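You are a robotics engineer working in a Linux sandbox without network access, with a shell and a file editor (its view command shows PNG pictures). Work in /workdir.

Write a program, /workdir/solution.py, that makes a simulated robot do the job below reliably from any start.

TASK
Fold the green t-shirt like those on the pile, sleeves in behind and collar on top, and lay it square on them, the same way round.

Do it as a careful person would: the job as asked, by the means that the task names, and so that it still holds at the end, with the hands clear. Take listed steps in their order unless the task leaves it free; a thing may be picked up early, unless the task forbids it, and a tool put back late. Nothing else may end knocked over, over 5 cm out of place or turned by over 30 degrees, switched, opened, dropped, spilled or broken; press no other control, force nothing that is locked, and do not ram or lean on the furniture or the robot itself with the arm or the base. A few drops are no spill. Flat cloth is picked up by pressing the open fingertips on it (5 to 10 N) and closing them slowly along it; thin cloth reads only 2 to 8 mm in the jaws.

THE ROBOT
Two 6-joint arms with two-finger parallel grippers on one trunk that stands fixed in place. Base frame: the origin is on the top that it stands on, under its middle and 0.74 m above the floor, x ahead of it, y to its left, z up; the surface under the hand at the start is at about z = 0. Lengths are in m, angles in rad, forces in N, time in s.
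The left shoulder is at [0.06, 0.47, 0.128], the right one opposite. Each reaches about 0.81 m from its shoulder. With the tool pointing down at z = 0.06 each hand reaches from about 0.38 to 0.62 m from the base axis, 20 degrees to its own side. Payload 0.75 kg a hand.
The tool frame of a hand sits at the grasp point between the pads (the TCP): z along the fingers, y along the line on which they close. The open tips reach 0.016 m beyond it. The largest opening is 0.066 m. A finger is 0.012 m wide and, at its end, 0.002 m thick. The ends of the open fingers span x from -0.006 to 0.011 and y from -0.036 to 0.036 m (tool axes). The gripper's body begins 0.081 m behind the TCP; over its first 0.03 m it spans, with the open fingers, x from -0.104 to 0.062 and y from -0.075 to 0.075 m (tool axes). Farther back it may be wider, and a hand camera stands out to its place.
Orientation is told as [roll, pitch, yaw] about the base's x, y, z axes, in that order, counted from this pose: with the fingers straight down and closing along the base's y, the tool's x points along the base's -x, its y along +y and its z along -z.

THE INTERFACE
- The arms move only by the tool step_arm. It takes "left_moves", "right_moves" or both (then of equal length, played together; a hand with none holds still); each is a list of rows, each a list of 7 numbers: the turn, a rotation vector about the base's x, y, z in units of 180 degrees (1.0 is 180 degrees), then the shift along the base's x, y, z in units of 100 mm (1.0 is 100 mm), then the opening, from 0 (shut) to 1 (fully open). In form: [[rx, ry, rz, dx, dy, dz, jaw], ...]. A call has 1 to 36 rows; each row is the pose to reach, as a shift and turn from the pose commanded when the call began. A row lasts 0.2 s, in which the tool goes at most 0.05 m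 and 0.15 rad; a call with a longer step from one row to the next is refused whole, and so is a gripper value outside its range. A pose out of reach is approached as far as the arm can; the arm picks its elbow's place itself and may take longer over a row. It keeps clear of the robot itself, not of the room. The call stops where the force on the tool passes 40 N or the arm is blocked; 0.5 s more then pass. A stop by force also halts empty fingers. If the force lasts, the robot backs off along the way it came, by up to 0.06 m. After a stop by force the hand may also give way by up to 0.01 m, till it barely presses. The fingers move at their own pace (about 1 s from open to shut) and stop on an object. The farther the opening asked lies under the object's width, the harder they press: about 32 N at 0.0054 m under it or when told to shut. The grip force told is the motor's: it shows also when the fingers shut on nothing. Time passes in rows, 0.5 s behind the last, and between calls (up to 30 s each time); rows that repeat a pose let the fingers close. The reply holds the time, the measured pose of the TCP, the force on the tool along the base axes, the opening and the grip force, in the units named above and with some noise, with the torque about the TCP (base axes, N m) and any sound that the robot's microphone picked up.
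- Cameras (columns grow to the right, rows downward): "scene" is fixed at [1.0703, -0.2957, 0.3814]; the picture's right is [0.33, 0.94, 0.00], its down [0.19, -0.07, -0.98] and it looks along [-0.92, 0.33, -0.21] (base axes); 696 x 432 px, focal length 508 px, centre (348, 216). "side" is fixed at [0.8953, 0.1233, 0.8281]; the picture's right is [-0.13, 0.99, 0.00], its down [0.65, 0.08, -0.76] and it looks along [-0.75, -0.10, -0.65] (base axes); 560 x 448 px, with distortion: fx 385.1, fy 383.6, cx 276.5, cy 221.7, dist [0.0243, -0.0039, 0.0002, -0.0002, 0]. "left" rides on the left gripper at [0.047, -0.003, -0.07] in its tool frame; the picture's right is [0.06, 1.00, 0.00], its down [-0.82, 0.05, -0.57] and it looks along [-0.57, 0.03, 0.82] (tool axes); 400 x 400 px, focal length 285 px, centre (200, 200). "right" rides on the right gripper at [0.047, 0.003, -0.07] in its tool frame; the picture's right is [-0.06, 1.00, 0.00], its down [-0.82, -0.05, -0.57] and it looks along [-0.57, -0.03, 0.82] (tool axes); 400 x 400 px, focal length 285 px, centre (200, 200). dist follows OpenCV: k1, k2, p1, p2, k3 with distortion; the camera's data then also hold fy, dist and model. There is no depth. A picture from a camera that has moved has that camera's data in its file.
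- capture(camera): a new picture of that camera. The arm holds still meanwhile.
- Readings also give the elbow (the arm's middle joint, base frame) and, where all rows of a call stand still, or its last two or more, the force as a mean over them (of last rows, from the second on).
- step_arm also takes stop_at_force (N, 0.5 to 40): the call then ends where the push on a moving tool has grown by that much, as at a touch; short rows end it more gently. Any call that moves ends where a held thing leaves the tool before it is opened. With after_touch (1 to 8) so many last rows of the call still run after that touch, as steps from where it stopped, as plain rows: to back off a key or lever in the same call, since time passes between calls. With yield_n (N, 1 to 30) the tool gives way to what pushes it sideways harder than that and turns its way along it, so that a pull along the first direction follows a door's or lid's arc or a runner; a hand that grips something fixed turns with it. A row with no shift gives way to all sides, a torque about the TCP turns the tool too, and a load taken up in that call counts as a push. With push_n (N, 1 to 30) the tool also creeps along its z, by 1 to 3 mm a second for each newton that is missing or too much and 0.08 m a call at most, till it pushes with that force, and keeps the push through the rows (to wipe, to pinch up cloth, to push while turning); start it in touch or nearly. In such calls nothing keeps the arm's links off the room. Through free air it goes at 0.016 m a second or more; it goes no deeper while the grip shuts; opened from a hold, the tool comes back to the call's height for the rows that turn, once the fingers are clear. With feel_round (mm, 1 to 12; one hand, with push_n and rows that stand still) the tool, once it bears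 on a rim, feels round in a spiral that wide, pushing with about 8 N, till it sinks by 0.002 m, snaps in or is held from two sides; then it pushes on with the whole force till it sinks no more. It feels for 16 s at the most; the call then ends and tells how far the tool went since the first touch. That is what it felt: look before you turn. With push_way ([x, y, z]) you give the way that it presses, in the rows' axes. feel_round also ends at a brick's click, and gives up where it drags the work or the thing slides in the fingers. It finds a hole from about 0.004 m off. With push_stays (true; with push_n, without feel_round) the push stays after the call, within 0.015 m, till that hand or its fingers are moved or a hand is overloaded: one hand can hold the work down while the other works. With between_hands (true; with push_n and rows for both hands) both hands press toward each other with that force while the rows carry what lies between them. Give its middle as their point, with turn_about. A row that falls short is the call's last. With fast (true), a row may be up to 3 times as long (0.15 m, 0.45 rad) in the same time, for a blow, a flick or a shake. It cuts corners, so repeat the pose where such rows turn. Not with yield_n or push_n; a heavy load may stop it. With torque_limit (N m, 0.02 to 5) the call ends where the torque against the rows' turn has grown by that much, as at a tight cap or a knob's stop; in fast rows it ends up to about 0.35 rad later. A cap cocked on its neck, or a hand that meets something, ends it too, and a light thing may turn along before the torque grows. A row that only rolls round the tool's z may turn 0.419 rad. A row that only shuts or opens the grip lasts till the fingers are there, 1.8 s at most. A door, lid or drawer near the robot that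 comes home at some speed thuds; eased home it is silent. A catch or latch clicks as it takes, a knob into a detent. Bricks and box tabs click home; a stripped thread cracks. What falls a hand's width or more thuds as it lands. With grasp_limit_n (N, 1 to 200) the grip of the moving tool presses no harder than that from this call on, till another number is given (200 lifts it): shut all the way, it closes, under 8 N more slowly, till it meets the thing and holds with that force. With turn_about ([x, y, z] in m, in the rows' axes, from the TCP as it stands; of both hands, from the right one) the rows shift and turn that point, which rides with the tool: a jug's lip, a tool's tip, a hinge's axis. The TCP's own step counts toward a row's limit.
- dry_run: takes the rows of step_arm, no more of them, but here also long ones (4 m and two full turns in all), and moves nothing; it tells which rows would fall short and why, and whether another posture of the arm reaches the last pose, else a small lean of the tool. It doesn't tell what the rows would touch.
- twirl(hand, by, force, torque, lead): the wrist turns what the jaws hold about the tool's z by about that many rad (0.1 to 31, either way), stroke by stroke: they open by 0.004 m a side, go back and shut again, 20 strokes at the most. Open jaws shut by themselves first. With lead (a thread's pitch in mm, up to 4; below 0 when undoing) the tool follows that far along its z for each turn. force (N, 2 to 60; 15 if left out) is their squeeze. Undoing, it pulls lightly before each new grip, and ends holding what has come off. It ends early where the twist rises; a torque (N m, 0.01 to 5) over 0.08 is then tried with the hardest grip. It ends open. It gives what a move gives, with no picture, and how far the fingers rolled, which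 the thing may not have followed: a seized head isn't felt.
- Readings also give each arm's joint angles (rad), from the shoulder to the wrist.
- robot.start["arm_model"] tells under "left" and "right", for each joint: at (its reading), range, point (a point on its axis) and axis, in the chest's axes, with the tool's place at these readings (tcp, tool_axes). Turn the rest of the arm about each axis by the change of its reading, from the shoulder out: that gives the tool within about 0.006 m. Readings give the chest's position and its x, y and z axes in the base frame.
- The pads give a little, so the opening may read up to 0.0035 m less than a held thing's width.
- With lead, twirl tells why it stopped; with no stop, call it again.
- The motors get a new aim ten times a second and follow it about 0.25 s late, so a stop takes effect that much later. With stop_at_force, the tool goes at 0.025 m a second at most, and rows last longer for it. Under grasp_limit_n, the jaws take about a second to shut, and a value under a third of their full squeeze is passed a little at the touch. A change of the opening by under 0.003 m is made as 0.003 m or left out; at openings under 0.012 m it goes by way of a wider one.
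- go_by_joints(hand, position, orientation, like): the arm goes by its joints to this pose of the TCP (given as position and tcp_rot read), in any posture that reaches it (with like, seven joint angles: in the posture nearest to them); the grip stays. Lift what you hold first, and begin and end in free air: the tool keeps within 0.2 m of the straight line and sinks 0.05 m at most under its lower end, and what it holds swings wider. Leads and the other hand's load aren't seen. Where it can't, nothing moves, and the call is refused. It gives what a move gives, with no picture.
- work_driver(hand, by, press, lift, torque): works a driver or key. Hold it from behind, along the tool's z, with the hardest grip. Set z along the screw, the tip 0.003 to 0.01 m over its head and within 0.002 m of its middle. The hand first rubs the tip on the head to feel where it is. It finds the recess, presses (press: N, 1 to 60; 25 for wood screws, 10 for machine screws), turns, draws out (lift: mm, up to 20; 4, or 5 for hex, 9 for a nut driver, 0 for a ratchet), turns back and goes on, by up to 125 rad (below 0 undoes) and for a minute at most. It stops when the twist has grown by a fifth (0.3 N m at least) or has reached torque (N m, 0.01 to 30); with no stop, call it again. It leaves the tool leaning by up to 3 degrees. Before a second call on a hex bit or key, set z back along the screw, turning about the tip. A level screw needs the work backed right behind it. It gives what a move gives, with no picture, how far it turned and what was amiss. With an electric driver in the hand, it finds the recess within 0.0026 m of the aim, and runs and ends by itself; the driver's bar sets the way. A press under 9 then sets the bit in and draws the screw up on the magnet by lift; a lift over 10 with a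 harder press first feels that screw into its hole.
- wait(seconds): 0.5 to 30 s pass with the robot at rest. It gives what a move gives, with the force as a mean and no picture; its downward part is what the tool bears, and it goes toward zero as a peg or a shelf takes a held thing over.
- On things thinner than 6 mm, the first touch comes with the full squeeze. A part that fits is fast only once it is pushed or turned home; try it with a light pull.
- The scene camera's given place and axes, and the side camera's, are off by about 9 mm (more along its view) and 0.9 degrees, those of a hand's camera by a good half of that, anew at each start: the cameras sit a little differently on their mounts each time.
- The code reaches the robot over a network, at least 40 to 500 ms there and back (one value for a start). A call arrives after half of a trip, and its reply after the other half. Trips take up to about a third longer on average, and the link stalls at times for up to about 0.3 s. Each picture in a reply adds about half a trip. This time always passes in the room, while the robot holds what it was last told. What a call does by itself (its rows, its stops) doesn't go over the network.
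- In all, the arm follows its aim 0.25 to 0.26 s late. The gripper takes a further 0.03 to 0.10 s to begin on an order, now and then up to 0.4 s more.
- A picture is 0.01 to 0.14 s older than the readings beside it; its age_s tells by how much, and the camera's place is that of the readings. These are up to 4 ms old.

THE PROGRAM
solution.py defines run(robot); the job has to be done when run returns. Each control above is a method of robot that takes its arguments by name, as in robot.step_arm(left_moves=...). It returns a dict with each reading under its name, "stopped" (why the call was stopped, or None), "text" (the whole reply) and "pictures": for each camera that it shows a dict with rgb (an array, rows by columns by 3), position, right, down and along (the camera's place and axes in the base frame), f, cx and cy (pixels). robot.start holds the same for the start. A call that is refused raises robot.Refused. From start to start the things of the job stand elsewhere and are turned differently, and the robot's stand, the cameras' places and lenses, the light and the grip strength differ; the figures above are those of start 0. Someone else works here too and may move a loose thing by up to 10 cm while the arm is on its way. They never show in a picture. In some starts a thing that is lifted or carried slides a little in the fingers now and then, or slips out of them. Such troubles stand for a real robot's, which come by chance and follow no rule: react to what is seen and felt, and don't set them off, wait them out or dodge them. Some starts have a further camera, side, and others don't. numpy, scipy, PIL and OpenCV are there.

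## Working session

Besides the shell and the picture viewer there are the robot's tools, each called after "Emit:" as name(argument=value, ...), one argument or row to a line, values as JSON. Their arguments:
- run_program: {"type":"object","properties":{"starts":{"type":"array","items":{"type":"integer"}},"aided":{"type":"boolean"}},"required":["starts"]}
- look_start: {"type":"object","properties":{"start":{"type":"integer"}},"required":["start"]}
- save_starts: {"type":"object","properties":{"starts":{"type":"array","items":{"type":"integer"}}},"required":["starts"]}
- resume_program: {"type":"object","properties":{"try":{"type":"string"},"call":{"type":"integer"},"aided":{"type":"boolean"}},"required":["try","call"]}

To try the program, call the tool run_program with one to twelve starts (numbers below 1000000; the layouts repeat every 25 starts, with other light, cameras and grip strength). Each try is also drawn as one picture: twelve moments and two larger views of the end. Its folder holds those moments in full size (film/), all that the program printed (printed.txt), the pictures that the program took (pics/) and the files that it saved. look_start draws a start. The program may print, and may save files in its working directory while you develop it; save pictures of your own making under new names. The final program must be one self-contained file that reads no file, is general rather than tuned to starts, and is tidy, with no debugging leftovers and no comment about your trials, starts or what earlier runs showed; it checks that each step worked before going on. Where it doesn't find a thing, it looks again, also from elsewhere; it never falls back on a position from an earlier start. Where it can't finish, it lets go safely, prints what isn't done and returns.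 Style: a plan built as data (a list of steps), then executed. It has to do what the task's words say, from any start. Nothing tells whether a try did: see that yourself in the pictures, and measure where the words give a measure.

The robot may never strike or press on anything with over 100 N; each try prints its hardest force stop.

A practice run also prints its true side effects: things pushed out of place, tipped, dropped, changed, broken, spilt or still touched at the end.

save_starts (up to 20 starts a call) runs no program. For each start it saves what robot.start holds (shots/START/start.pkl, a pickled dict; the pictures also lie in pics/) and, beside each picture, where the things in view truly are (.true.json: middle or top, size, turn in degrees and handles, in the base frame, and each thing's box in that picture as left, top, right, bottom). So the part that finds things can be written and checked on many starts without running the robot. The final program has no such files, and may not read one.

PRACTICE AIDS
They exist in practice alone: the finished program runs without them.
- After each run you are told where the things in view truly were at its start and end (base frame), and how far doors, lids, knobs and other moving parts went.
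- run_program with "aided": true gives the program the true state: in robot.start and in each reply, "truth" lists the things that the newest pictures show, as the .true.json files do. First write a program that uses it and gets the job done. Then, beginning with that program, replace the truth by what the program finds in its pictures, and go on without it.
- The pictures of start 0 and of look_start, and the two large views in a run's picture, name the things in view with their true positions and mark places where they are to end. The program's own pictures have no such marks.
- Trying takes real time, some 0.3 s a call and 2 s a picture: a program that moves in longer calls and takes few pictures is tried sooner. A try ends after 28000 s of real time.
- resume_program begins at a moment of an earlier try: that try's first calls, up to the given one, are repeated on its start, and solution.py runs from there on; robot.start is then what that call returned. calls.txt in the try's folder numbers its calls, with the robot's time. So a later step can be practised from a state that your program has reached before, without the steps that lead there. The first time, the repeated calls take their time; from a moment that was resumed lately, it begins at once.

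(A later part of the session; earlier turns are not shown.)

```bash
cd /workdir && cp -r src tmp/src_027 && cat dev/brief.sh && for s in 126 133 135 142 129 130 127 141 144 132 131 138; do echo "=== $s"; grep -E "setback|not done|STACKERR|DEMAND|CRASH|^END" runs/027_start$s/log.txt | cut -c1-200; done
```

```text
#!/bin/bash
# run number, starts
r=$1; shift
for s in "$@"; do echo "=== $s"; grep "^SHIRT\|^setback\|^not done\|^STACKERR\|^CREASE\|^HALF\|^END\|^CRASH\|^!!\|^DEMAND\|^>> spread\|^HEMLAY\|^>> fold\|^>> fetch\|^>> stack\|^>> return\|^SEEN\|^PUSH\|TEXT\|^NOTE" runs/0${r}_start$s/log.txt | sed 's/np.float64//g; s/ hem \[[^]]*\]//; s/ pile \[.*//; s/{.left.*//' | awk '$0!=p{print} {p=$0}' | cut -c1-170; done
=== 126
DEMAND failed: the shirt is not folded at the right length
setback in 'fold its sides and sleeves behind': the shirt is not folded at the right length
STACKERR True 0.014 [ 4.  4. -3. 13.  8.  8. -6.  3.] bee [-0.037  0.001] beyond 0.014 pile [ 0.335  0.041 -3.051]
STACKERR True 0.022 [ 3.  2. -6. 11. -1.  7. -7.  3.] bee [-0.037  0.001] beyond 0.012 pile [ 0.335  0.041 -3.051]
END 581.2 3179.4140663146973
=== 133
setback in 'lay the shirt flat, face up': the time is up
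not done: lay the shirt flat, face up
not done: fold its lower half behind
not done: fold its sides and sleeves behind
not done: slide the pile between the arms
not done: lay the shirt on the pile
not done: slide the pile back to its place
not done: take the hands clear
END 747.4 3745.442000389099
=== 135
STACKERR False 0.014 [ 23.  23.  13.  39. -13. -13. -20.  -4.] bee [0.003 0.011] beyond 0.042 pile [ 0.339  0.038 -3.051]
STACKERR False 0.016 [25. 25.  9. 31. -3. -3. -6.  5.] bee [ 0.027 -0.003] beyond 0.040 pile [ 0.339  0.038 -3.051]
STACKERR False 0.018 [38. 38. 17. 29.  1.  1. -4. -8.] bee [ 0.035 -0.01 ] beyond 0.052 pile [ 0.339  0.038 -3.051]
STACKERR False 0.021 [59. 59.  7. 23. -1. -1. -2. -8.] bee [ 0.054 -0.007] beyond 0.065 pile [ 0.339  0.038 -3.051]
setback in 'lay the shirt on the pile': the shirt does not lie square on the pile
setback in 'lay the shirt flat, face up': the time is up
not done: lay the shirt flat, face up
not done: fold its lower half behind
not done: fold its sides and sleeves behind
not done: slide the pile between the arms
not done: lay the shirt on the pile
not done: slide the pile back to its place
not done: take the hands clear
END 734.6 4213.5574243068695
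=== 142
STACKERR True 0.014 [-7. -7. -6.  6. -0. -0. -5.  6.] bee [-0.041  0.001] beyond 0.007 pile [ 0.324  0.04  -3.092]
STACKERR True 0.022 [ -2. -11.  -8.   5.   1.   2.  -4.   6.] bee [-0.04  -0.001] beyond 0.006 pile [ 0.324  0.04  -3.092]
END 571.2 3385.3676557540894
=== 129
setback in 'find the pile': cannot see the pile
setback in 'find the pile': cannot see the pile
setback in 'find the pile': cannot see the pile
setback in 'find the pile': cannot see the pile
not done: find the pile
not done: clear the space between the arms
not done: lay the shirt flat, face up
not done: fold its lower half behind
not done: fold its sides and sleeves behind
not done: slide the pile between the arms
not done: lay the shirt on the pile
not done: slide the pile back to its place
not done: take the hands clear
END 142.5 187.22120809555054
=== 130
setback in 'fold its lower half behind': the fingers shut on nothing
STACKERR False 0.016 [ 15.  15.   0.  35.  -2.  -2.  -8. -25.] bee [0.012 0.007] beyond 0.036 pile [ 0.339  0.058 -3.147]
setback in 'lay the shirt on the pile': the shirt's front is not on top
setback in 'fold its lower half behind': the fingers shut on nothing
setback in 'lay the shirt on the pile': the time is up
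not done: lay the shirt on the pile
not done: slide the pile back to its place
not done: take the hands clear
END 853.7 4351.365613937378
=== 127
STACKERR False 0.014 [  2.   2.   4.   9.   6.   6.   5. -11.] bee [-0.035  0.009] beyond 0.017 pile [ 0.316  0.036 -0.143]
setback in 'lay the shirt on the pile': the shirt does not lie square on the pile
setback in 'lay the shirt flat, face up': the time is up
not done: lay the shirt flat, face up
not done: fold its lower half behind
not done: fold its sides and sleeves behind
not done: slide the pile between the arms
not done: lay the shirt on the pile
not done: slide the pile back to its place
not done: take the hands clear
END 792.9 4338.6742923259735
=== 141
STACKERR True 0.014 [  0.   0.  -8.   1. -11. -11.   4. -15.] bee [-0.04   0.006] beyond 0.005 pile [ 0.322  0.03  -0.1  ]
STACKERR True 0.022 [ -6.  -2.  -9.   1.   0.  -9.   2. -14.] bee [-0.041  0.004] beyond 0.005 pile [ 0.322  0.03  -0.1  ]
END 343.3 2336.3600492477417
=== 144
STACKERR False 0.014 [-1. -1. -4.  6. -8. -8. 15. -5.] bee [-0.039  0.003] beyond 0.016 pile [ 0.322  0.027 -0.122]
STACKERR False 0.016 [ -3.  -3.  -3.   8.  -1.  -1.  17. -15.] bee [-0.04  0.01] beyond 0.017 pile [ 0.322  0.027 -0.122]
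STACKERR True 0.018 [ -6.  -6.   1.  12. -10. -10.   1.  -6.] bee [-0.044  0.009] beyond 0.012 pile [ 0.322  0.027 -0.122]
STACKERR True 0.022 [-12.  -7.   0.  12.   0.  -2.  -1. -10.] bee [-0.042  0.01 ] beyond 0.012 pile [ 0.322  0.027 -0.122]
END 469.2 3163.6296210289
=== 132
STACKERR False 0.014 [ 33.  33.  21.  50.  -9.  -9.  -2. -24.] bee [-0.004 -0.006] beyond 0.050 pile [0.324 0.032 0.062]
STACKERR False 0.016 [ 25.  25.  23.  69. -13. -13.  10.  -8.] bee [ 0.001 -0.   ] beyond 0.069 pile [0.324 0.032 0.062]
STACKERR False 0.018 [ 38.  38.  13.  35.  -2.  -2.   8. -18.] bee [0.02  0.014] beyond 0.046 pile [0.324 0.032 0.062]
STACKERR False 0.021 [ 38.  38.  17.  53.   4.   4.   6. -11.] bee [0.019 0.019] beyond 0.053 pile [0.324 0.032 0.062]
setback in 'lay the shirt on the pile': the shirt does not lie square on the pile
setback in 'lay the shirt on the pile': the time is up
not done: lay the shirt on the pile
not done: slide the pile back to its place
not done: take the hands clear
END 778.5 3871.773347377777
=== 131
STACKERR False 0.014 [ 15.  15.  -9. -23. -15. -15. -14. -11.] bee [-0.028 -0.001] beyond 0.018 pile [0.324 0.035 3.074]
STACKERR False 0.016 [-25. -25.   9.  17.  -8.  -8.  -0.   3.] bee [-0.06  -0.026] beyond 0.020 pile [0.324 0.035 3.074]
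STACKERR False 0.018 [-11. -11.  -9.   5.  -8.  -8.  -1.  12.] bee [-0.051 -0.026] beyond 0.015 pile [0.324 0.035 3.074]
STACKERR False 0.021 [-27. -27.  24.  46.  -3.  -3. -14.  -3.] bee [-0.069 -0.032] beyond 0.046 pile [0.324 0.035 3.074]
setback in 'lay the shirt on the pile': the shirt does not lie square on the pile
setback in 'clear the space between the arms': the pile does not go where it is pushed
setback in 'lay the shirt flat, face up': the time is up
not done: lay the shirt flat, face up
not done: fold its lower half behind
not done: fold its sides and sleeves behind
not done: slide the pile between the arms
not done: lay the shirt on the pile
not done: slide the pile back to its place
not done: take the hands clear
END 764.8 4091.6432898044586
=== 138
STACKERR False 0.014 [  3.   3.  -3.   7.  -2.  -2.  -2. -17.] bee [-0.037 -0.001] beyond 0.007 pile [0.319 0.015 0.166]
STACKERR True 0.016 [ 1.  1. -1.  5. -9. -9.  5. -7.] bee [-0.038 -0.   ] beyond 0.007 pile [0.319 0.015 0.166]
STACKERR True 0.022 [ -9.  -1.  -1.   5.   2. -10.   2.  -4.] bee [-0.04   0.001] beyond 0.007 pile [0.319 0.015 0.166]
END 359.2 2253.304546356201
```

```bash
cd /workdir && dev/brief.sh 27 135 132 130 | grep -v "^>> spread\|^HEMLAY"
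```

```text
=== 135
SEEN [ 0.313  0.482 -3.157] area 0.0365
SHIRT #46 t=64.4 area 0.031 bee 0.0011 misfit 0.345 L 0.115 up -2.16 edges [0.087 0.113 0.    0.    0.    0.   ] open False face -1
SHIRT #88 t=148.0 area 0.091 bee 0.0000 misfit 0.194 L 0.344 up -1.99 edges [0.089 0.07  0.188 0.127 0.133 0.193] open False face -1
SHIRT #105 t=185.4 area 0.102 bee 0.0000 misfit 0.036 L 0.302 up -3.00 edges [0.135 0.176 0.153 0.157 0.    0.141] open False face 0
SHIRT #116 t=212.8 area 0.104 bee 0.0000 misfit 0.061 L 0.392 up -0.13 edges [0.158 0.154 0.131 0.149 0.139 0.15 ] open True face -1
SHIRT #127 t=240.3 area 0.100 bee 0.0036 misfit 0.125 L 0.319 up 1.86 edges [0.148 0.193 0.171 0.164 0.166 0.16 ] open False face 1
SHIRT #146 t=289.1 area 0.078 bee 0.0000 misfit 0.161 L 0.309 up -1.78 edges [0.166 0.082 0.177 0.115 0.17  0.147] open False face 0
SHIRT #161 t=327.8 area 0.097 bee 0.0000 misfit 0.037 L 0.277 up 3.10 edges [0.145 0.169 0.155 0.163 0.    0.   ] open False face 0
SHIRT #172 t=359.4 area 0.122 bee 0.0000 misfit 0.056 L 0.392 up -0.03 edges [0.208 0.233 0.143 0.156 0.142 0.154] open True face -1
SHIRT #183 t=386.2 area 0.113 bee 0.0031 misfit 0.104 L 0.382 up -3.04 edges [0.162 0.188 0.158 0.14  0.142 0.128] open True face 1
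>> fold_in_half
SHIRT #183 t=386.2 area 0.113 bee 0.0031 misfit 0.104 L 0.382 up -3.04 edges [0.162 0.188 0.158 0.14  0.142 0.128] open True face 1
CREASE gaps 0.0036 0.0039 width 0.278 spin -0.10 
>> fold_sides
SHIRT #194 t=412.5 area 0.075 bee 0.0040 misfit 0.140 L 0.226 up 3.10 edges [0.178 0.216 0.153 0.153 0.    0.   ] open False face 1
HALF L 0.231 [ 0.195 -0.029  3.098] edges [0.154 0.156 0.185 0.223] top [-0.021 -0.019] bee [-0.143  0.008]
CREASE gaps 0.0033 0.0042 width 0.166 spin 1.55 
>> fetch_pile
SEEN [ 0.311  0.483 -3.113] area 0.0367
PUSH left lean 0.28 [0.307 0.617] [0.323 0.134]
SEEN [ 0.339  0.038 -3.051] area 0.0377
>> stack
CREASE gaps 0.003 0.0033 width 0.196 spin -1.45 
STACKERR False 0.014 [ 23.  23.  13.  39. -13. -13. -20.  -4.] bee [0.003 0.011] beyond 0.042
CREASE gaps 0.0033 0.0033 width 0.216 spin 0.07 
STACKERR False 0.016 [25. 25.  9. 31. -3. -3. -6.  5.] bee [ 0.027 -0.003] beyond 0.040
CREASE gaps 0.0036 0.0033 width 0.222 spin 0.03 
STACKERR False 0.018 [38. 38. 17. 29.  1.  1. -4. -8.] bee [ 0.035 -0.01 ] beyond 0.052
CREASE gaps 0.0024 0.0033 width 0.232 spin -0.02 
STACKERR False 0.021 [59. 59.  7. 23. -1. -1. -2. -8.] bee [ 0.054 -0.007] beyond 0.065
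!! stack Trouble('the shirt does not lie square on the pile')
setback in 'lay the shirt on the pile': the shirt does not lie square on the pile
SHIRT #258 t=575.6 area 0.058 bee 0.0032 misfit 0.083 L 0.183 up -1.59 edges [0.178 0.146 0.    0.    0.    0.   ] open False face 1
SHIRT #268 t=604.6 area 0.033 bee 0.0010 misfit 0.358 L 0.159 up 0.18 edges [0.097 0.099 0.    0.    0.    0.   ] open False face 1
SEEN [ 0.338  0.037 -3.059] area 0.0376
PUSH right lean 0.28 [ 0.349 -0.096] [0.329 0.144]
SEEN [ 0.329  0.242 -3.138] area 0.0373
PUSH left lean 0.28 [0.334 0.108] [0.331 0.381]
SEEN [ 0.321  0.477 -3.091] area 0.0372
SHIRT #288 t=646.6 area 0.033 bee 0.0012 misfit 0.358 L 0.159 up 0.20 edges [0.096 0.103 0.    0.    0.    0.   ] open False face 1
setback in 'lay the shirt flat, face up': the time is up
not done: lay the shirt flat, face up
not done: fold its lower half behind
not done: fold its sides and sleeves behind
not done: slide the pile between the arms
not done: lay the shirt on the pile
not done: slide the pile back to its place
not done: take the hands clear
END 734.6 4213.5574243068695
=== 132
SEEN [ 0.336 -0.436  0.037] area 0.0358
SHIRT #46 t=57.5 area 0.032 bee 0.0001 misfit 0.358 L 0.150 up 0.21 edges [0.111 0.142 0.    0.    0.    0.   ] open False face 0
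SHIRT #98 t=165.7 area 0.117 bee 0.0017 misfit 0.060 L 0.370 up 2.86 edges [0.206 0.178 0.16  0.147 0.162 0.158] open True face 1
>> fold_in_half
SHIRT #98 t=165.7 area 0.117 bee 0.0017 misfit 0.060 L 0.370 up 2.86 edges [0.206 0.178 0.16  0.147 0.162 0.158] open True face 1
CREASE gaps 0.0039 0.0036 width 0.277 spin 0.29 
>> fold_sides
SHIRT #109 t=194.0 area 0.080 bee 0.0031 misfit 0.114 L 0.242 up 3.11 edges [0.196 0.19  0.154 0.162 0.    0.   ] open False face 1
HALF L 0.247 [0.179 0.044 3.107] edges [0.155 0.162 0.195 0.193] top [-0.028 -0.009] bee [-0.14  -0.005]
CREASE gaps 0.0042 0.0048 width 0.176 spin -1.49 
>> fetch_pile
SEEN [ 0.336 -0.437  0.046] area 0.0368
PUSH right lean 0.28 [ 0.342 -0.571] [ 0.32  -0.064]
SEEN [0.324 0.032 0.062] area 0.0369
>> stack
CREASE gaps 0.0042 0.0027 width 0.194 spin -1.44 
STACKERR False 0.014 [ 33.  33.  21.  50.  -9.  -9.  -2. -24.] bee [-0.004 -0.006] beyond 0.050
CREASE gaps 0.0033 0.0024 width 0.193 spin 0.03 
STACKERR False 0.016 [ 25.  25.  23.  69. -13. -13.  10.  -8.] bee [ 0.001 -0.   ] beyond 0.069
CREASE gaps 0.0033 0.0021 width 0.203 spin -0.00 
STACKERR False 0.018 [ 38.  38.  13.  35.  -2.  -2.   8. -18.] bee [0.02  0.014] beyond 0.046
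CREASE gaps 0.0033 0.0024 width 0.204 spin -0.02 
STACKERR False 0.021 [ 38.  38.  17.  53.   4.   4.   6. -11.] bee [0.019 0.019] beyond 0.053
!! stack Trouble('the shirt does not lie square on the pile')
setback in 'lay the shirt on the pile': the shirt does not lie square on the pile
SHIRT #183 t=347.3 area 0.056 bee 0.0032 misfit 0.089 L 0.182 up -1.62 edges [0.151 0.14  0.    0.    0.    0.   ] open False face 1
SHIRT #193 t=374.4 area 0.026 bee 0.0015 misfit 0.420 L 0.138 up -0.48 edges [0.13 0.12 0.   0.   0.   0.  ] open False face 1
SEEN [0.327 0.034 0.062] area 0.0367
PUSH left lean 0.28 [0.173 0.032] [0.308 0.044]
SEEN [0.42  0.039 0.081] area 0.0369
PUSH left lean 0.28 [0.436 0.174] [0.446 0.108]
SEEN [0.418 0.015 0.   ] area 0.0369
PUSH left lean 0.28 [0.418 0.149] [ 0.418 -0.058]
SEEN [ 0.423 -0.151 -0.07 ] area 0.0369
PUSH right lean -0.04 [ 0.426 -0.009] [ 0.41  -0.333]
SEEN [ 0.426 -0.431  0.055] area 0.0370
PUSH right lean 0.28 [ 0.58  -0.422] [ 0.454 -0.428]
SEEN [ 0.322 -0.438  0.054] area 0.0372
SHIRT #230 t=448.7 area 0.029 bee 0.0015 misfit 0.376 L 0.139 up -0.59 edges [0.109 0.124 0.    0.    0.    0.   ] open False face 1
!! spread_by_ends Miss('the fingers shut on nothing')
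SHIRT #240 t=467.1 area 0.029 bee 0.0016 misfit 0.368 L 0.144 up -0.56 edges [0.117 0.122 0.    0.    0.    0.   ] open False face 1
!! spread_by_ends Miss('the fingers shut on nothing')
SHIRT #250 t=484.9 area 0.029 bee 0.0017 misfit 0.379 L 0.139 up -0.55 edges [0.118 0.12  0.    0.    0.    0.   ] open False face 1
!! spread_by_ends Miss('the fingers shut on nothing')
SHIRT #260 t=502.7 area 0.029 bee 0.0017 misfit 0.383 L 0.143 up -0.58 edges [0.111 0.124 0.    0.    0.    0.   ] open False face 1
!! spread_by_ends Miss('the fingers shut on nothing')
SHIRT #270 t=522.6 area 0.026 bee 0.0019 misfit 0.422 L 0.136 up -0.61 edges [0.116 0.115 0.    0.    0.    0.   ] open False face 1
SHIRT #311 t=604.4 area 0.087 bee 0.0006 misfit 0.193 L 0.335 up -2.07 edges [0.19  0.052 0.176 0.115 0.151 0.148] open False face -1
SHIRT #327 t=638.2 area 0.095 bee 0.0000 misfit 0.031 L 0.282 up -3.14 edges [0.154 0.152 0.157 0.143 0.    0.   ] open False face 0
SHIRT #338 t=664.2 area 0.109 bee 0.0033 misfit 0.080 L 0.368 up 0.03 edges [0.183 0.165 0.156 0.146 0.147 0.138] open True face 1
>> fold_in_half
SHIRT #338 t=664.2 area 0.109 bee 0.0033 misfit 0.080 L 0.368 up 0.03 edges [0.183 0.165 0.156 0.146 0.147 0.138] open True face 1
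CREASE gaps 0.0036 0.0033 width 0.278 spin -0.02 
>> fold_sides
SHIRT #349 t=688.9 area 0.071 bee 0.0035 misfit 0.161 L 0.207 up 0.02 edges [0.176 0.218 0.    0.    0.    0.   ] open False face 1
HALF L 0.215 [ 0.404 -0.034  0.016] edges [0.153 0.161 0.186 0.226] top [-0.009 -0.012] bee [-0.141 -0.005]
CREASE gaps 0.0063 0.0048 width 0.157 spin 1.63 
>> fetch_pile
SEEN [ 0.321 -0.437  0.08 ] area 0.0371
PUSH right lean 0.28 [ 0.328 -0.571] [ 0.307 -0.064]
SEEN [0.33  0.031 0.   ] area 0.0372
>> stack
setback in 'lay the shirt on the pile': the time is up
SEEN [ 0.329  0.032 -0.035] area 0.0371
PUSH left lean 0.28 [0.334 0.166] [ 0.323 -0.155]
SEEN [ 0.324 -0.25  -0.087] area 0.0368
PUSH right lean 0.28 [ 0.325 -0.116] [ 0.305 -0.339]
SEEN [ 0.32  -0.439  0.018] area 0.0371
not done: lay the shirt on the pile
not done: slide the pile back to its place
not done: take the hands clear
END 778.5 3871.773347377777
=== 130
SEEN [ 0.412  0.478 -3.145] area 0.0349
SHIRT #46 t=64.8 area 0.030 bee 0.0002 misfit 0.361 L 0.140 up -2.57 edges [0.098 0.104 0.    0.    0.    0.   ] open False face 0
SHIRT #99 t=176.3 area 0.094 bee 0.0034 misfit 0.151 L 0.249 up 2.77 edges [0.248 0.131 0.185 0.146 0.    0.   ] open False face 1
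SHIRT #111 t=210.3 area 0.123 bee 0.0036 misfit 0.095 L 0.389 up -0.45 edges [0.226 0.21  0.15  0.148 0.15  0.145] open True face 1
SHIRT #123 t=244.6 area 0.116 bee 0.0023 misfit 0.079 L 0.383 up 0.13 edges [0.145 0.208 0.127 0.17  0.138 0.154] open True face 1
>> fold_in_half
SHIRT #123 t=244.6 area 0.116 bee 0.0023 misfit 0.079 L 0.383 up 0.13 edges [0.145 0.208 0.127 0.17  0.138 0.154] open True face 1
!! pinch_crease Miss('the fingers shut on nothing')
!! fold_in_half Miss('the fingers shut on nothing')
setback in 'fold its lower half behind': the fingers shut on nothing
>> fold_in_half
SHIRT #132 t=266.8 area 0.117 bee 0.0024 misfit 0.055 L 0.378 up 0.13 edges [0.159 0.208 0.133 0.168 0.149 0.152] open True face 1
CREASE gaps 0.0032 0.0035 width 0.274 spin -0.13 
>> fold_sides
SHIRT #143 t=292.0 area 0.073 bee 0.0031 misfit 0.104 L 0.231 up 0.14 edges [0.154 0.216 0.102 0.154 0.    0.   ] open False face 1
HALF L 0.232 [0.42  0.073 0.139] edges [0.153 0.16  0.156 0.208] top [-0.015 -0.003] bee [-0.141 -0.002]
CREASE gaps 0.004 0.004 width 0.193 spin -1.76 
>> fetch_pile
SEEN [ 0.413  0.483 -3.075] area 0.0358
PUSH left lean 0.28 [0.404 0.616] [0.422 0.352]
SEEN [ 0.431  0.255 -3.014] area 0.0361
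PUSH left lean 0.12 [0.586 0.282] [0.447 0.269]
SEEN [ 0.327  0.242 -2.972] area 0.0356
PUSH left lean 0.27 [0.318 0.377] [0.357 0.152]
SEEN [ 0.339  0.058 -3.147] area 0.0356
>> stack
!! pinch_crease Miss('the fingers shut on nothing')
CREASE gaps 0.0018 0.0037 width 0.217 spin -1.56 
STACKERR False 0.016 [ 15.  15.   0.  35.  -2.  -2.  -8. -25.] bee [0.012 0.007] beyond 0.036
CREASE gaps 0.0022 0.0035 width 0.213 spin -0.07 
!! parcel_layout Trouble("the shirt's front is not on top")
!! stack Trouble("the shirt's front is not on top")
setback in 'lay the shirt on the pile': the shirt's front is not on top
SHIRT #211 t=445.8 area 0.040 bee 0.0000 misfit 0.201 L 0.128 up 1.57 edges [0.121 0.135 0.    0.    0.    0.   ] open False face 0
SHIRT #221 t=471.5 area 0.030 bee 0.0000 misfit 0.371 L 0.139 up 0.44 edges [0.117 0.131 0.    0.    0.    0.   ] open False face 0
SEEN [ 0.337  0.074 -3.138] area 0.0352
PUSH left lean -0.04 [ 0.311 -0.068] [0.314 0.19 ]
SEEN [ 0.381  0.269 -3.593] area 0.0356
PUSH left lean 0.24 [0.351 0.135] [0.459 0.383]
SEEN [ 0.421  0.48  -3.074] area 0.0357
SHIRT #239 t=506.2 area 0.030 bee 0.0000 misfit 0.375 L 0.138 up 0.47 edges [0.122 0.126 0.    0.    0.    0.   ] open False face 0
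!! spread_by_ends Miss('the fingers shut on nothing')
SHIRT #249 t=525.3 area 0.029 bee 0.0000 misfit 0.396 L 0.138 up 0.46 edges [0.119 0.122 0.    0.    0.    0.   ] open False face 0
!! spread_by_ends Miss('the fingers shut on nothing')
SHIRT #259 t=544.4 area 0.027 bee 0.0000 misfit 0.468 L 0.154 up 0.24 edges [0.079 0.112 0.    0.    0.    0.   ] open False face 0
SHIRT #296 t=622.2 area 0.115 bee 0.0000 misfit 0.047 L 0.360 up 3.01 edges [0.227 0.166 0.162 0.151 0.156 0.159] open False face -1
SHIRT #307 t=648.7 area 0.111 bee 0.0035 misfit 0.034 L 0.363 up -0.01 edges [0.188 0.191 0.148 0.154 0.149 0.153] open False face 1
SHIRT #319 t=681.2 area 0.124 bee 0.0037 misfit 0.020 L 0.383 up 0.04 edges [0.191 0.237 0.146 0.157 0.149 0.155] open True face 1
>> fold_in_half
SHIRT #319 t=681.2 area 0.124 bee 0.0037 misfit 0.020 L 0.383 up 0.04 edges [0.191 0.237 0.146 0.157 0.149 0.155] open True face 1
!! pinch_crease Miss('the fingers shut on nothing')
!! fold_in_half Miss('the fingers shut on nothing')
setback in 'fold its lower half behind': the fingers shut on nothing
>> fold_in_half
SHIRT #328 t=703.0 area 0.123 bee 0.0035 misfit 0.029 L 0.373 up 0.04 edges [0.192 0.231 0.148 0.163 0.151 0.157] open True face 1
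CREASE gaps 0.0045 0.0047 width 0.286 spin -0.04 
>> fold_sides
SHIRT #339 t=732.3 area 0.075 bee 0.0036 misfit 0.189 L 0.198 up -2.56 edges [0.164 0.192 0.055 0.171 0.    0.   ] open False face 1
HALF L 0.227 [0.412 0.051 0.053] edges [0.158 0.154 0.191 0.223] top [-0.019 -0.023] bee [-0.15  -0.006]
CREASE gaps 0.004 0.0035 width 0.156 spin -1.66 
>> fetch_pile
SEEN [ 0.421  0.479 -3.074] area 0.0359
PUSH left lean 0.28 [0.404 0.613] [0.424 0.347]
SEEN [ 0.453  0.254 -2.893] area 0.0359
PUSH left lean 0.04 [0.608 0.293] [0.432 0.248]
SEEN [ 0.324  0.225 -2.823] area 0.0361
PUSH left lean 0.25 [0.315 0.363] [0.387 0.147]
SEEN [ 0.336  0.058 -3.251] area 0.0358
>> stack
setback in 'lay the shirt on the pile': the time is up
SEEN [ 0.335  0.058 -3.225] area 0.0356
PUSH right lean 0.28 [ 0.317 -0.074] [0.329 0.101]
SEEN [ 0.352  0.186 -3.353] area 0.0358
PUSH left lean 0.28 [0.317 0.057] [0.366 0.288]
SEEN [ 0.409  0.377 -3.507] area 0.0357
PUSH left lean 0.27 [0.396 0.239] [0.461 0.374]
SEEN [ 0.431  0.474 -3.181] area 0.0358
not done: lay the shirt on the pile
not done: slide the pile back to its place
not done: take the hands clear
END 853.7 4351.365613937378
```

```bash
cd /workdir && cat dev/pv.py dev/sv.py dev/rv.py dev/t35.py; grep -v "^  #\|off(mm)" runs/027_start129/log.txt | cut -c1-200 | head -40; ls runs/027_start129 runs/027_start129/pics | head -30
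```

```text
exec(open('/workdir/dev/lib.py').read())
# stack pictures in the pile's axes; args: run size percount starts...
n,size,per=map(int,sys.argv[1:4]); ims=[]
for st in sys.argv[4:]:
    d=load(f'/workdir/runs/{n:03d}_start{st}'); row=[]; V=d['views']
    i=[k for k,v in enumerate(V) if v['tag']=='fold_sides'][-1] if 0 else None
    first=[k for k,v in enumerate(V) if v['tag']=='stack']
    if not first: continue
    # the half-folded shirt
    ks=[k for k in range(first[0]) if V[k]['tag']=='fold_sides'][-2:]
    items=[([V[k] for k in ks],0.01)]+[([V[k]],0.016 if j==0 else 0.058) for j,k in enumerate(first)]
    for vs,z in items[:per]:
        W=[mkview(v) for v in vs]; f=Footprint(W,z); half=0.25 if z==0.01 else 0.16
        G=Grid(f.centre-half,f.centre+half,half/250); im,_=ortho(W,G,z)
        for t in vs[-1]['truth'] or []:
            if 'folded' in t['name'] and t['centre'][2]>0.02 and z>0.05: cv2.polylines(im,[np.int32(G.pixels(rect(*t['centre'][:2],t['yaw'])))],True,(255,0,0),1)
        im=show(im); cv2.putText(im,f"{st}:{vs[-1]['n']}",(5,28),0,1.0,(0,0,255),2); row.append(im)
    ims+=row+[np.zeros((9,9,3),np.uint8)]*(per-len(row))
mont(ims,'/workdir/tmp/a.jpg',size,per)
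exec(open('/workdir/dev/lib.py').read())
# ortho pictures of two-camera surveys with tags; args: run size start[:first_n[:last_n]]...
n=int(sys.argv[1]); size=int(sys.argv[2]); rows=[]
for a in sys.argv[3:]:
    a=[int(x) for x in a.split(':')]; a+=[0,9999][len(a)-1:]
    d=load(f'/workdir/runs/{n:03d}_start{a[0]}'); groups=[]
    for v in d['views'][d.get('skip',28):]:
        if groups and (v['n']-groups[-1][-1]['n']<=1 or v['tag']=='see_stack'==groups[-1][-1]['tag'] and len(groups[-1])==1): groups[-1].append(v)
        else: groups.append([v])
    for g in groups:
        if len(g)==2 and a[1]<=g[0]['n']<=a[2]:
            im,G=ortho([mkview(v) for v in g],Grid((0.04,-0.32),(0.68,0.32),0.0015),z=0.05 if g[0]['tag']=='see_stack' else 0.005); im=show(im)
            cv2.putText(im,f"{a[0]}:{g[1]['n']} {g[0]['tag'].replace('fold_','').replace('spread','sp')[:11]}",(5,28),0,1.0,(0,0,255),2); rows.append(im)
mont(rows,'/workdir/tmp/a.jpg',size,1800//size)
exec(open('/workdir/dev/lib.py').read())
ims=[]; size=int(sys.argv[1])
for r in sys.argv[2:]:
    r=glob.glob(f'/workdir/runs/{int(r):03d}_*')[0]
    d=load(r); items=[]
    sc=[e['n'] for e in d['rec'] if e['call']=='capture' and e['args'].get('camera') in('scene','side')]
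    fs=[f for f in sorted(glob.glob(f'{r}/pics/*.png'),key=lambda f:int(os.path.basename(f).split('_')[0])) if 'scene' in f or 'side' in f][-len(sc):] if sc else []
    for n,f in zip(sc,fs):
        im=cv2.imread(f); items.append((n,cv2.resize(im[0:432,80:620] if 'scene' in f else im[100:440,100:500],(400,400))))
    V=d['views']
    for a,b in zip(V,V[1:]):
        if b['n']-a['n']==1: items.append((b['n'],show(ortho([mkview(a),mkview(b)],Grid((0.08,-0.32),(0.72,0.32),0.0015),z=0.05 if b['tag']=='stack' else 0.008)[0])))
    for n,im in sorted(items,key=lambda x:x[0]): cv2.putText(im,str(n),(5,28),0,1.0,(0,0,255),2); ims.append(im)
mont(ims,'/workdir/tmp/a.jpg',size,1760//size)
exec(open('/workdir/dev/lib.py').read())
ims=[]
for s in map(int,sys.argv[2:]):
    d=f'/workdir/runs/{int(sys.argv[1]):03d}_start{s}'
    D=load(d); V=D['views']; L=open(d+'/log.txt').read().split('\n'); last=None; prev=None
    for l in L:
        if l.startswith('SHIRT'): prev,last=last,int(re.findall(r'#(\d+)',l)[0])
        if l.startswith('HALF'):
            for n in (prev,last):
                vs=[mkview(v) for v in V if n-1<=v['n']<=n]
                im,G=ortho(vs,Grid((0.12,-0.28),(0.64,0.28),0.0013),truth=False); im=show(im); cv2.putText(im,str(s),(5,20),0,0.6,(0,0,255),2); ims.append(im)
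            break
rows=[np.hstack(ims[i:i+4]) for i in range(0,len(ims),4)]
cv2.imwrite('/workdir/tmp/a.jpg',np.vstack(rows))
>> see_pile False
!! see_pile Trouble('cannot see the pile')
setback in 'find the pile': cannot see the pile
>> see_pile False
!! see_pile Trouble('cannot see the pile')
setback in 'find the pile': cannot see the pile
>> see_pile False
!! see_pile Trouble('cannot see the pile')
setback in 'find the pile': cannot see the pile
>> see_pile False
!! see_pile Trouble('cannot see the pile')
setback in 'find the pile': cannot see the pile
not done: find the pile
not done: clear the space between the arms
not done: lay the shirt flat, face up
not done: fold its lower half behind
not done: fold its sides and sleeves behind
not done: slide the pile between the arms
not done: lay the shirt on the pile
not done: slide the pile back to its place
not done: take the hands clear
END 142.5 187.22120809555054
   TRUTH [[0.481, -0.144, 0.001], [0.433, -0.147, 0.001], [0.374, -0.087, 0.002], [0.464, -0.258, 0.005]] [0.385, -0.187, 0.002] 0.22 0.091
   SLABS [([0.407, 0.483, 0.031], 91.0), ([0.409, 0.48, 0.01], 89.0)]
runs/027_start129:
calls.txt
film
film.png
log.pkl
log.txt
pics
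printed.txt
solution.py

runs/027_start129/pics:
000_left.json
000_left.png
000_right.json
000_right.png
000_scene.json
000_scene.png
000_side.json
000_side.png
004_left.json
004_left.png
005_right.json
005_right.png
007_left.json
007_left.png
008_right.json
008_right.png
011_left.json
011_left.png
012_right.json
```

```bash
cd /workdir && python dev/pv.py 27 290 6 135 132 130 127 131 && cp tmp/a.jpg tmp/a1.jpg && python dev/pv.py 27 290 6 126 142 141 144 138 && cp tmp/a.jpg tmp/a2.jpg
```

```text
(no output)
```

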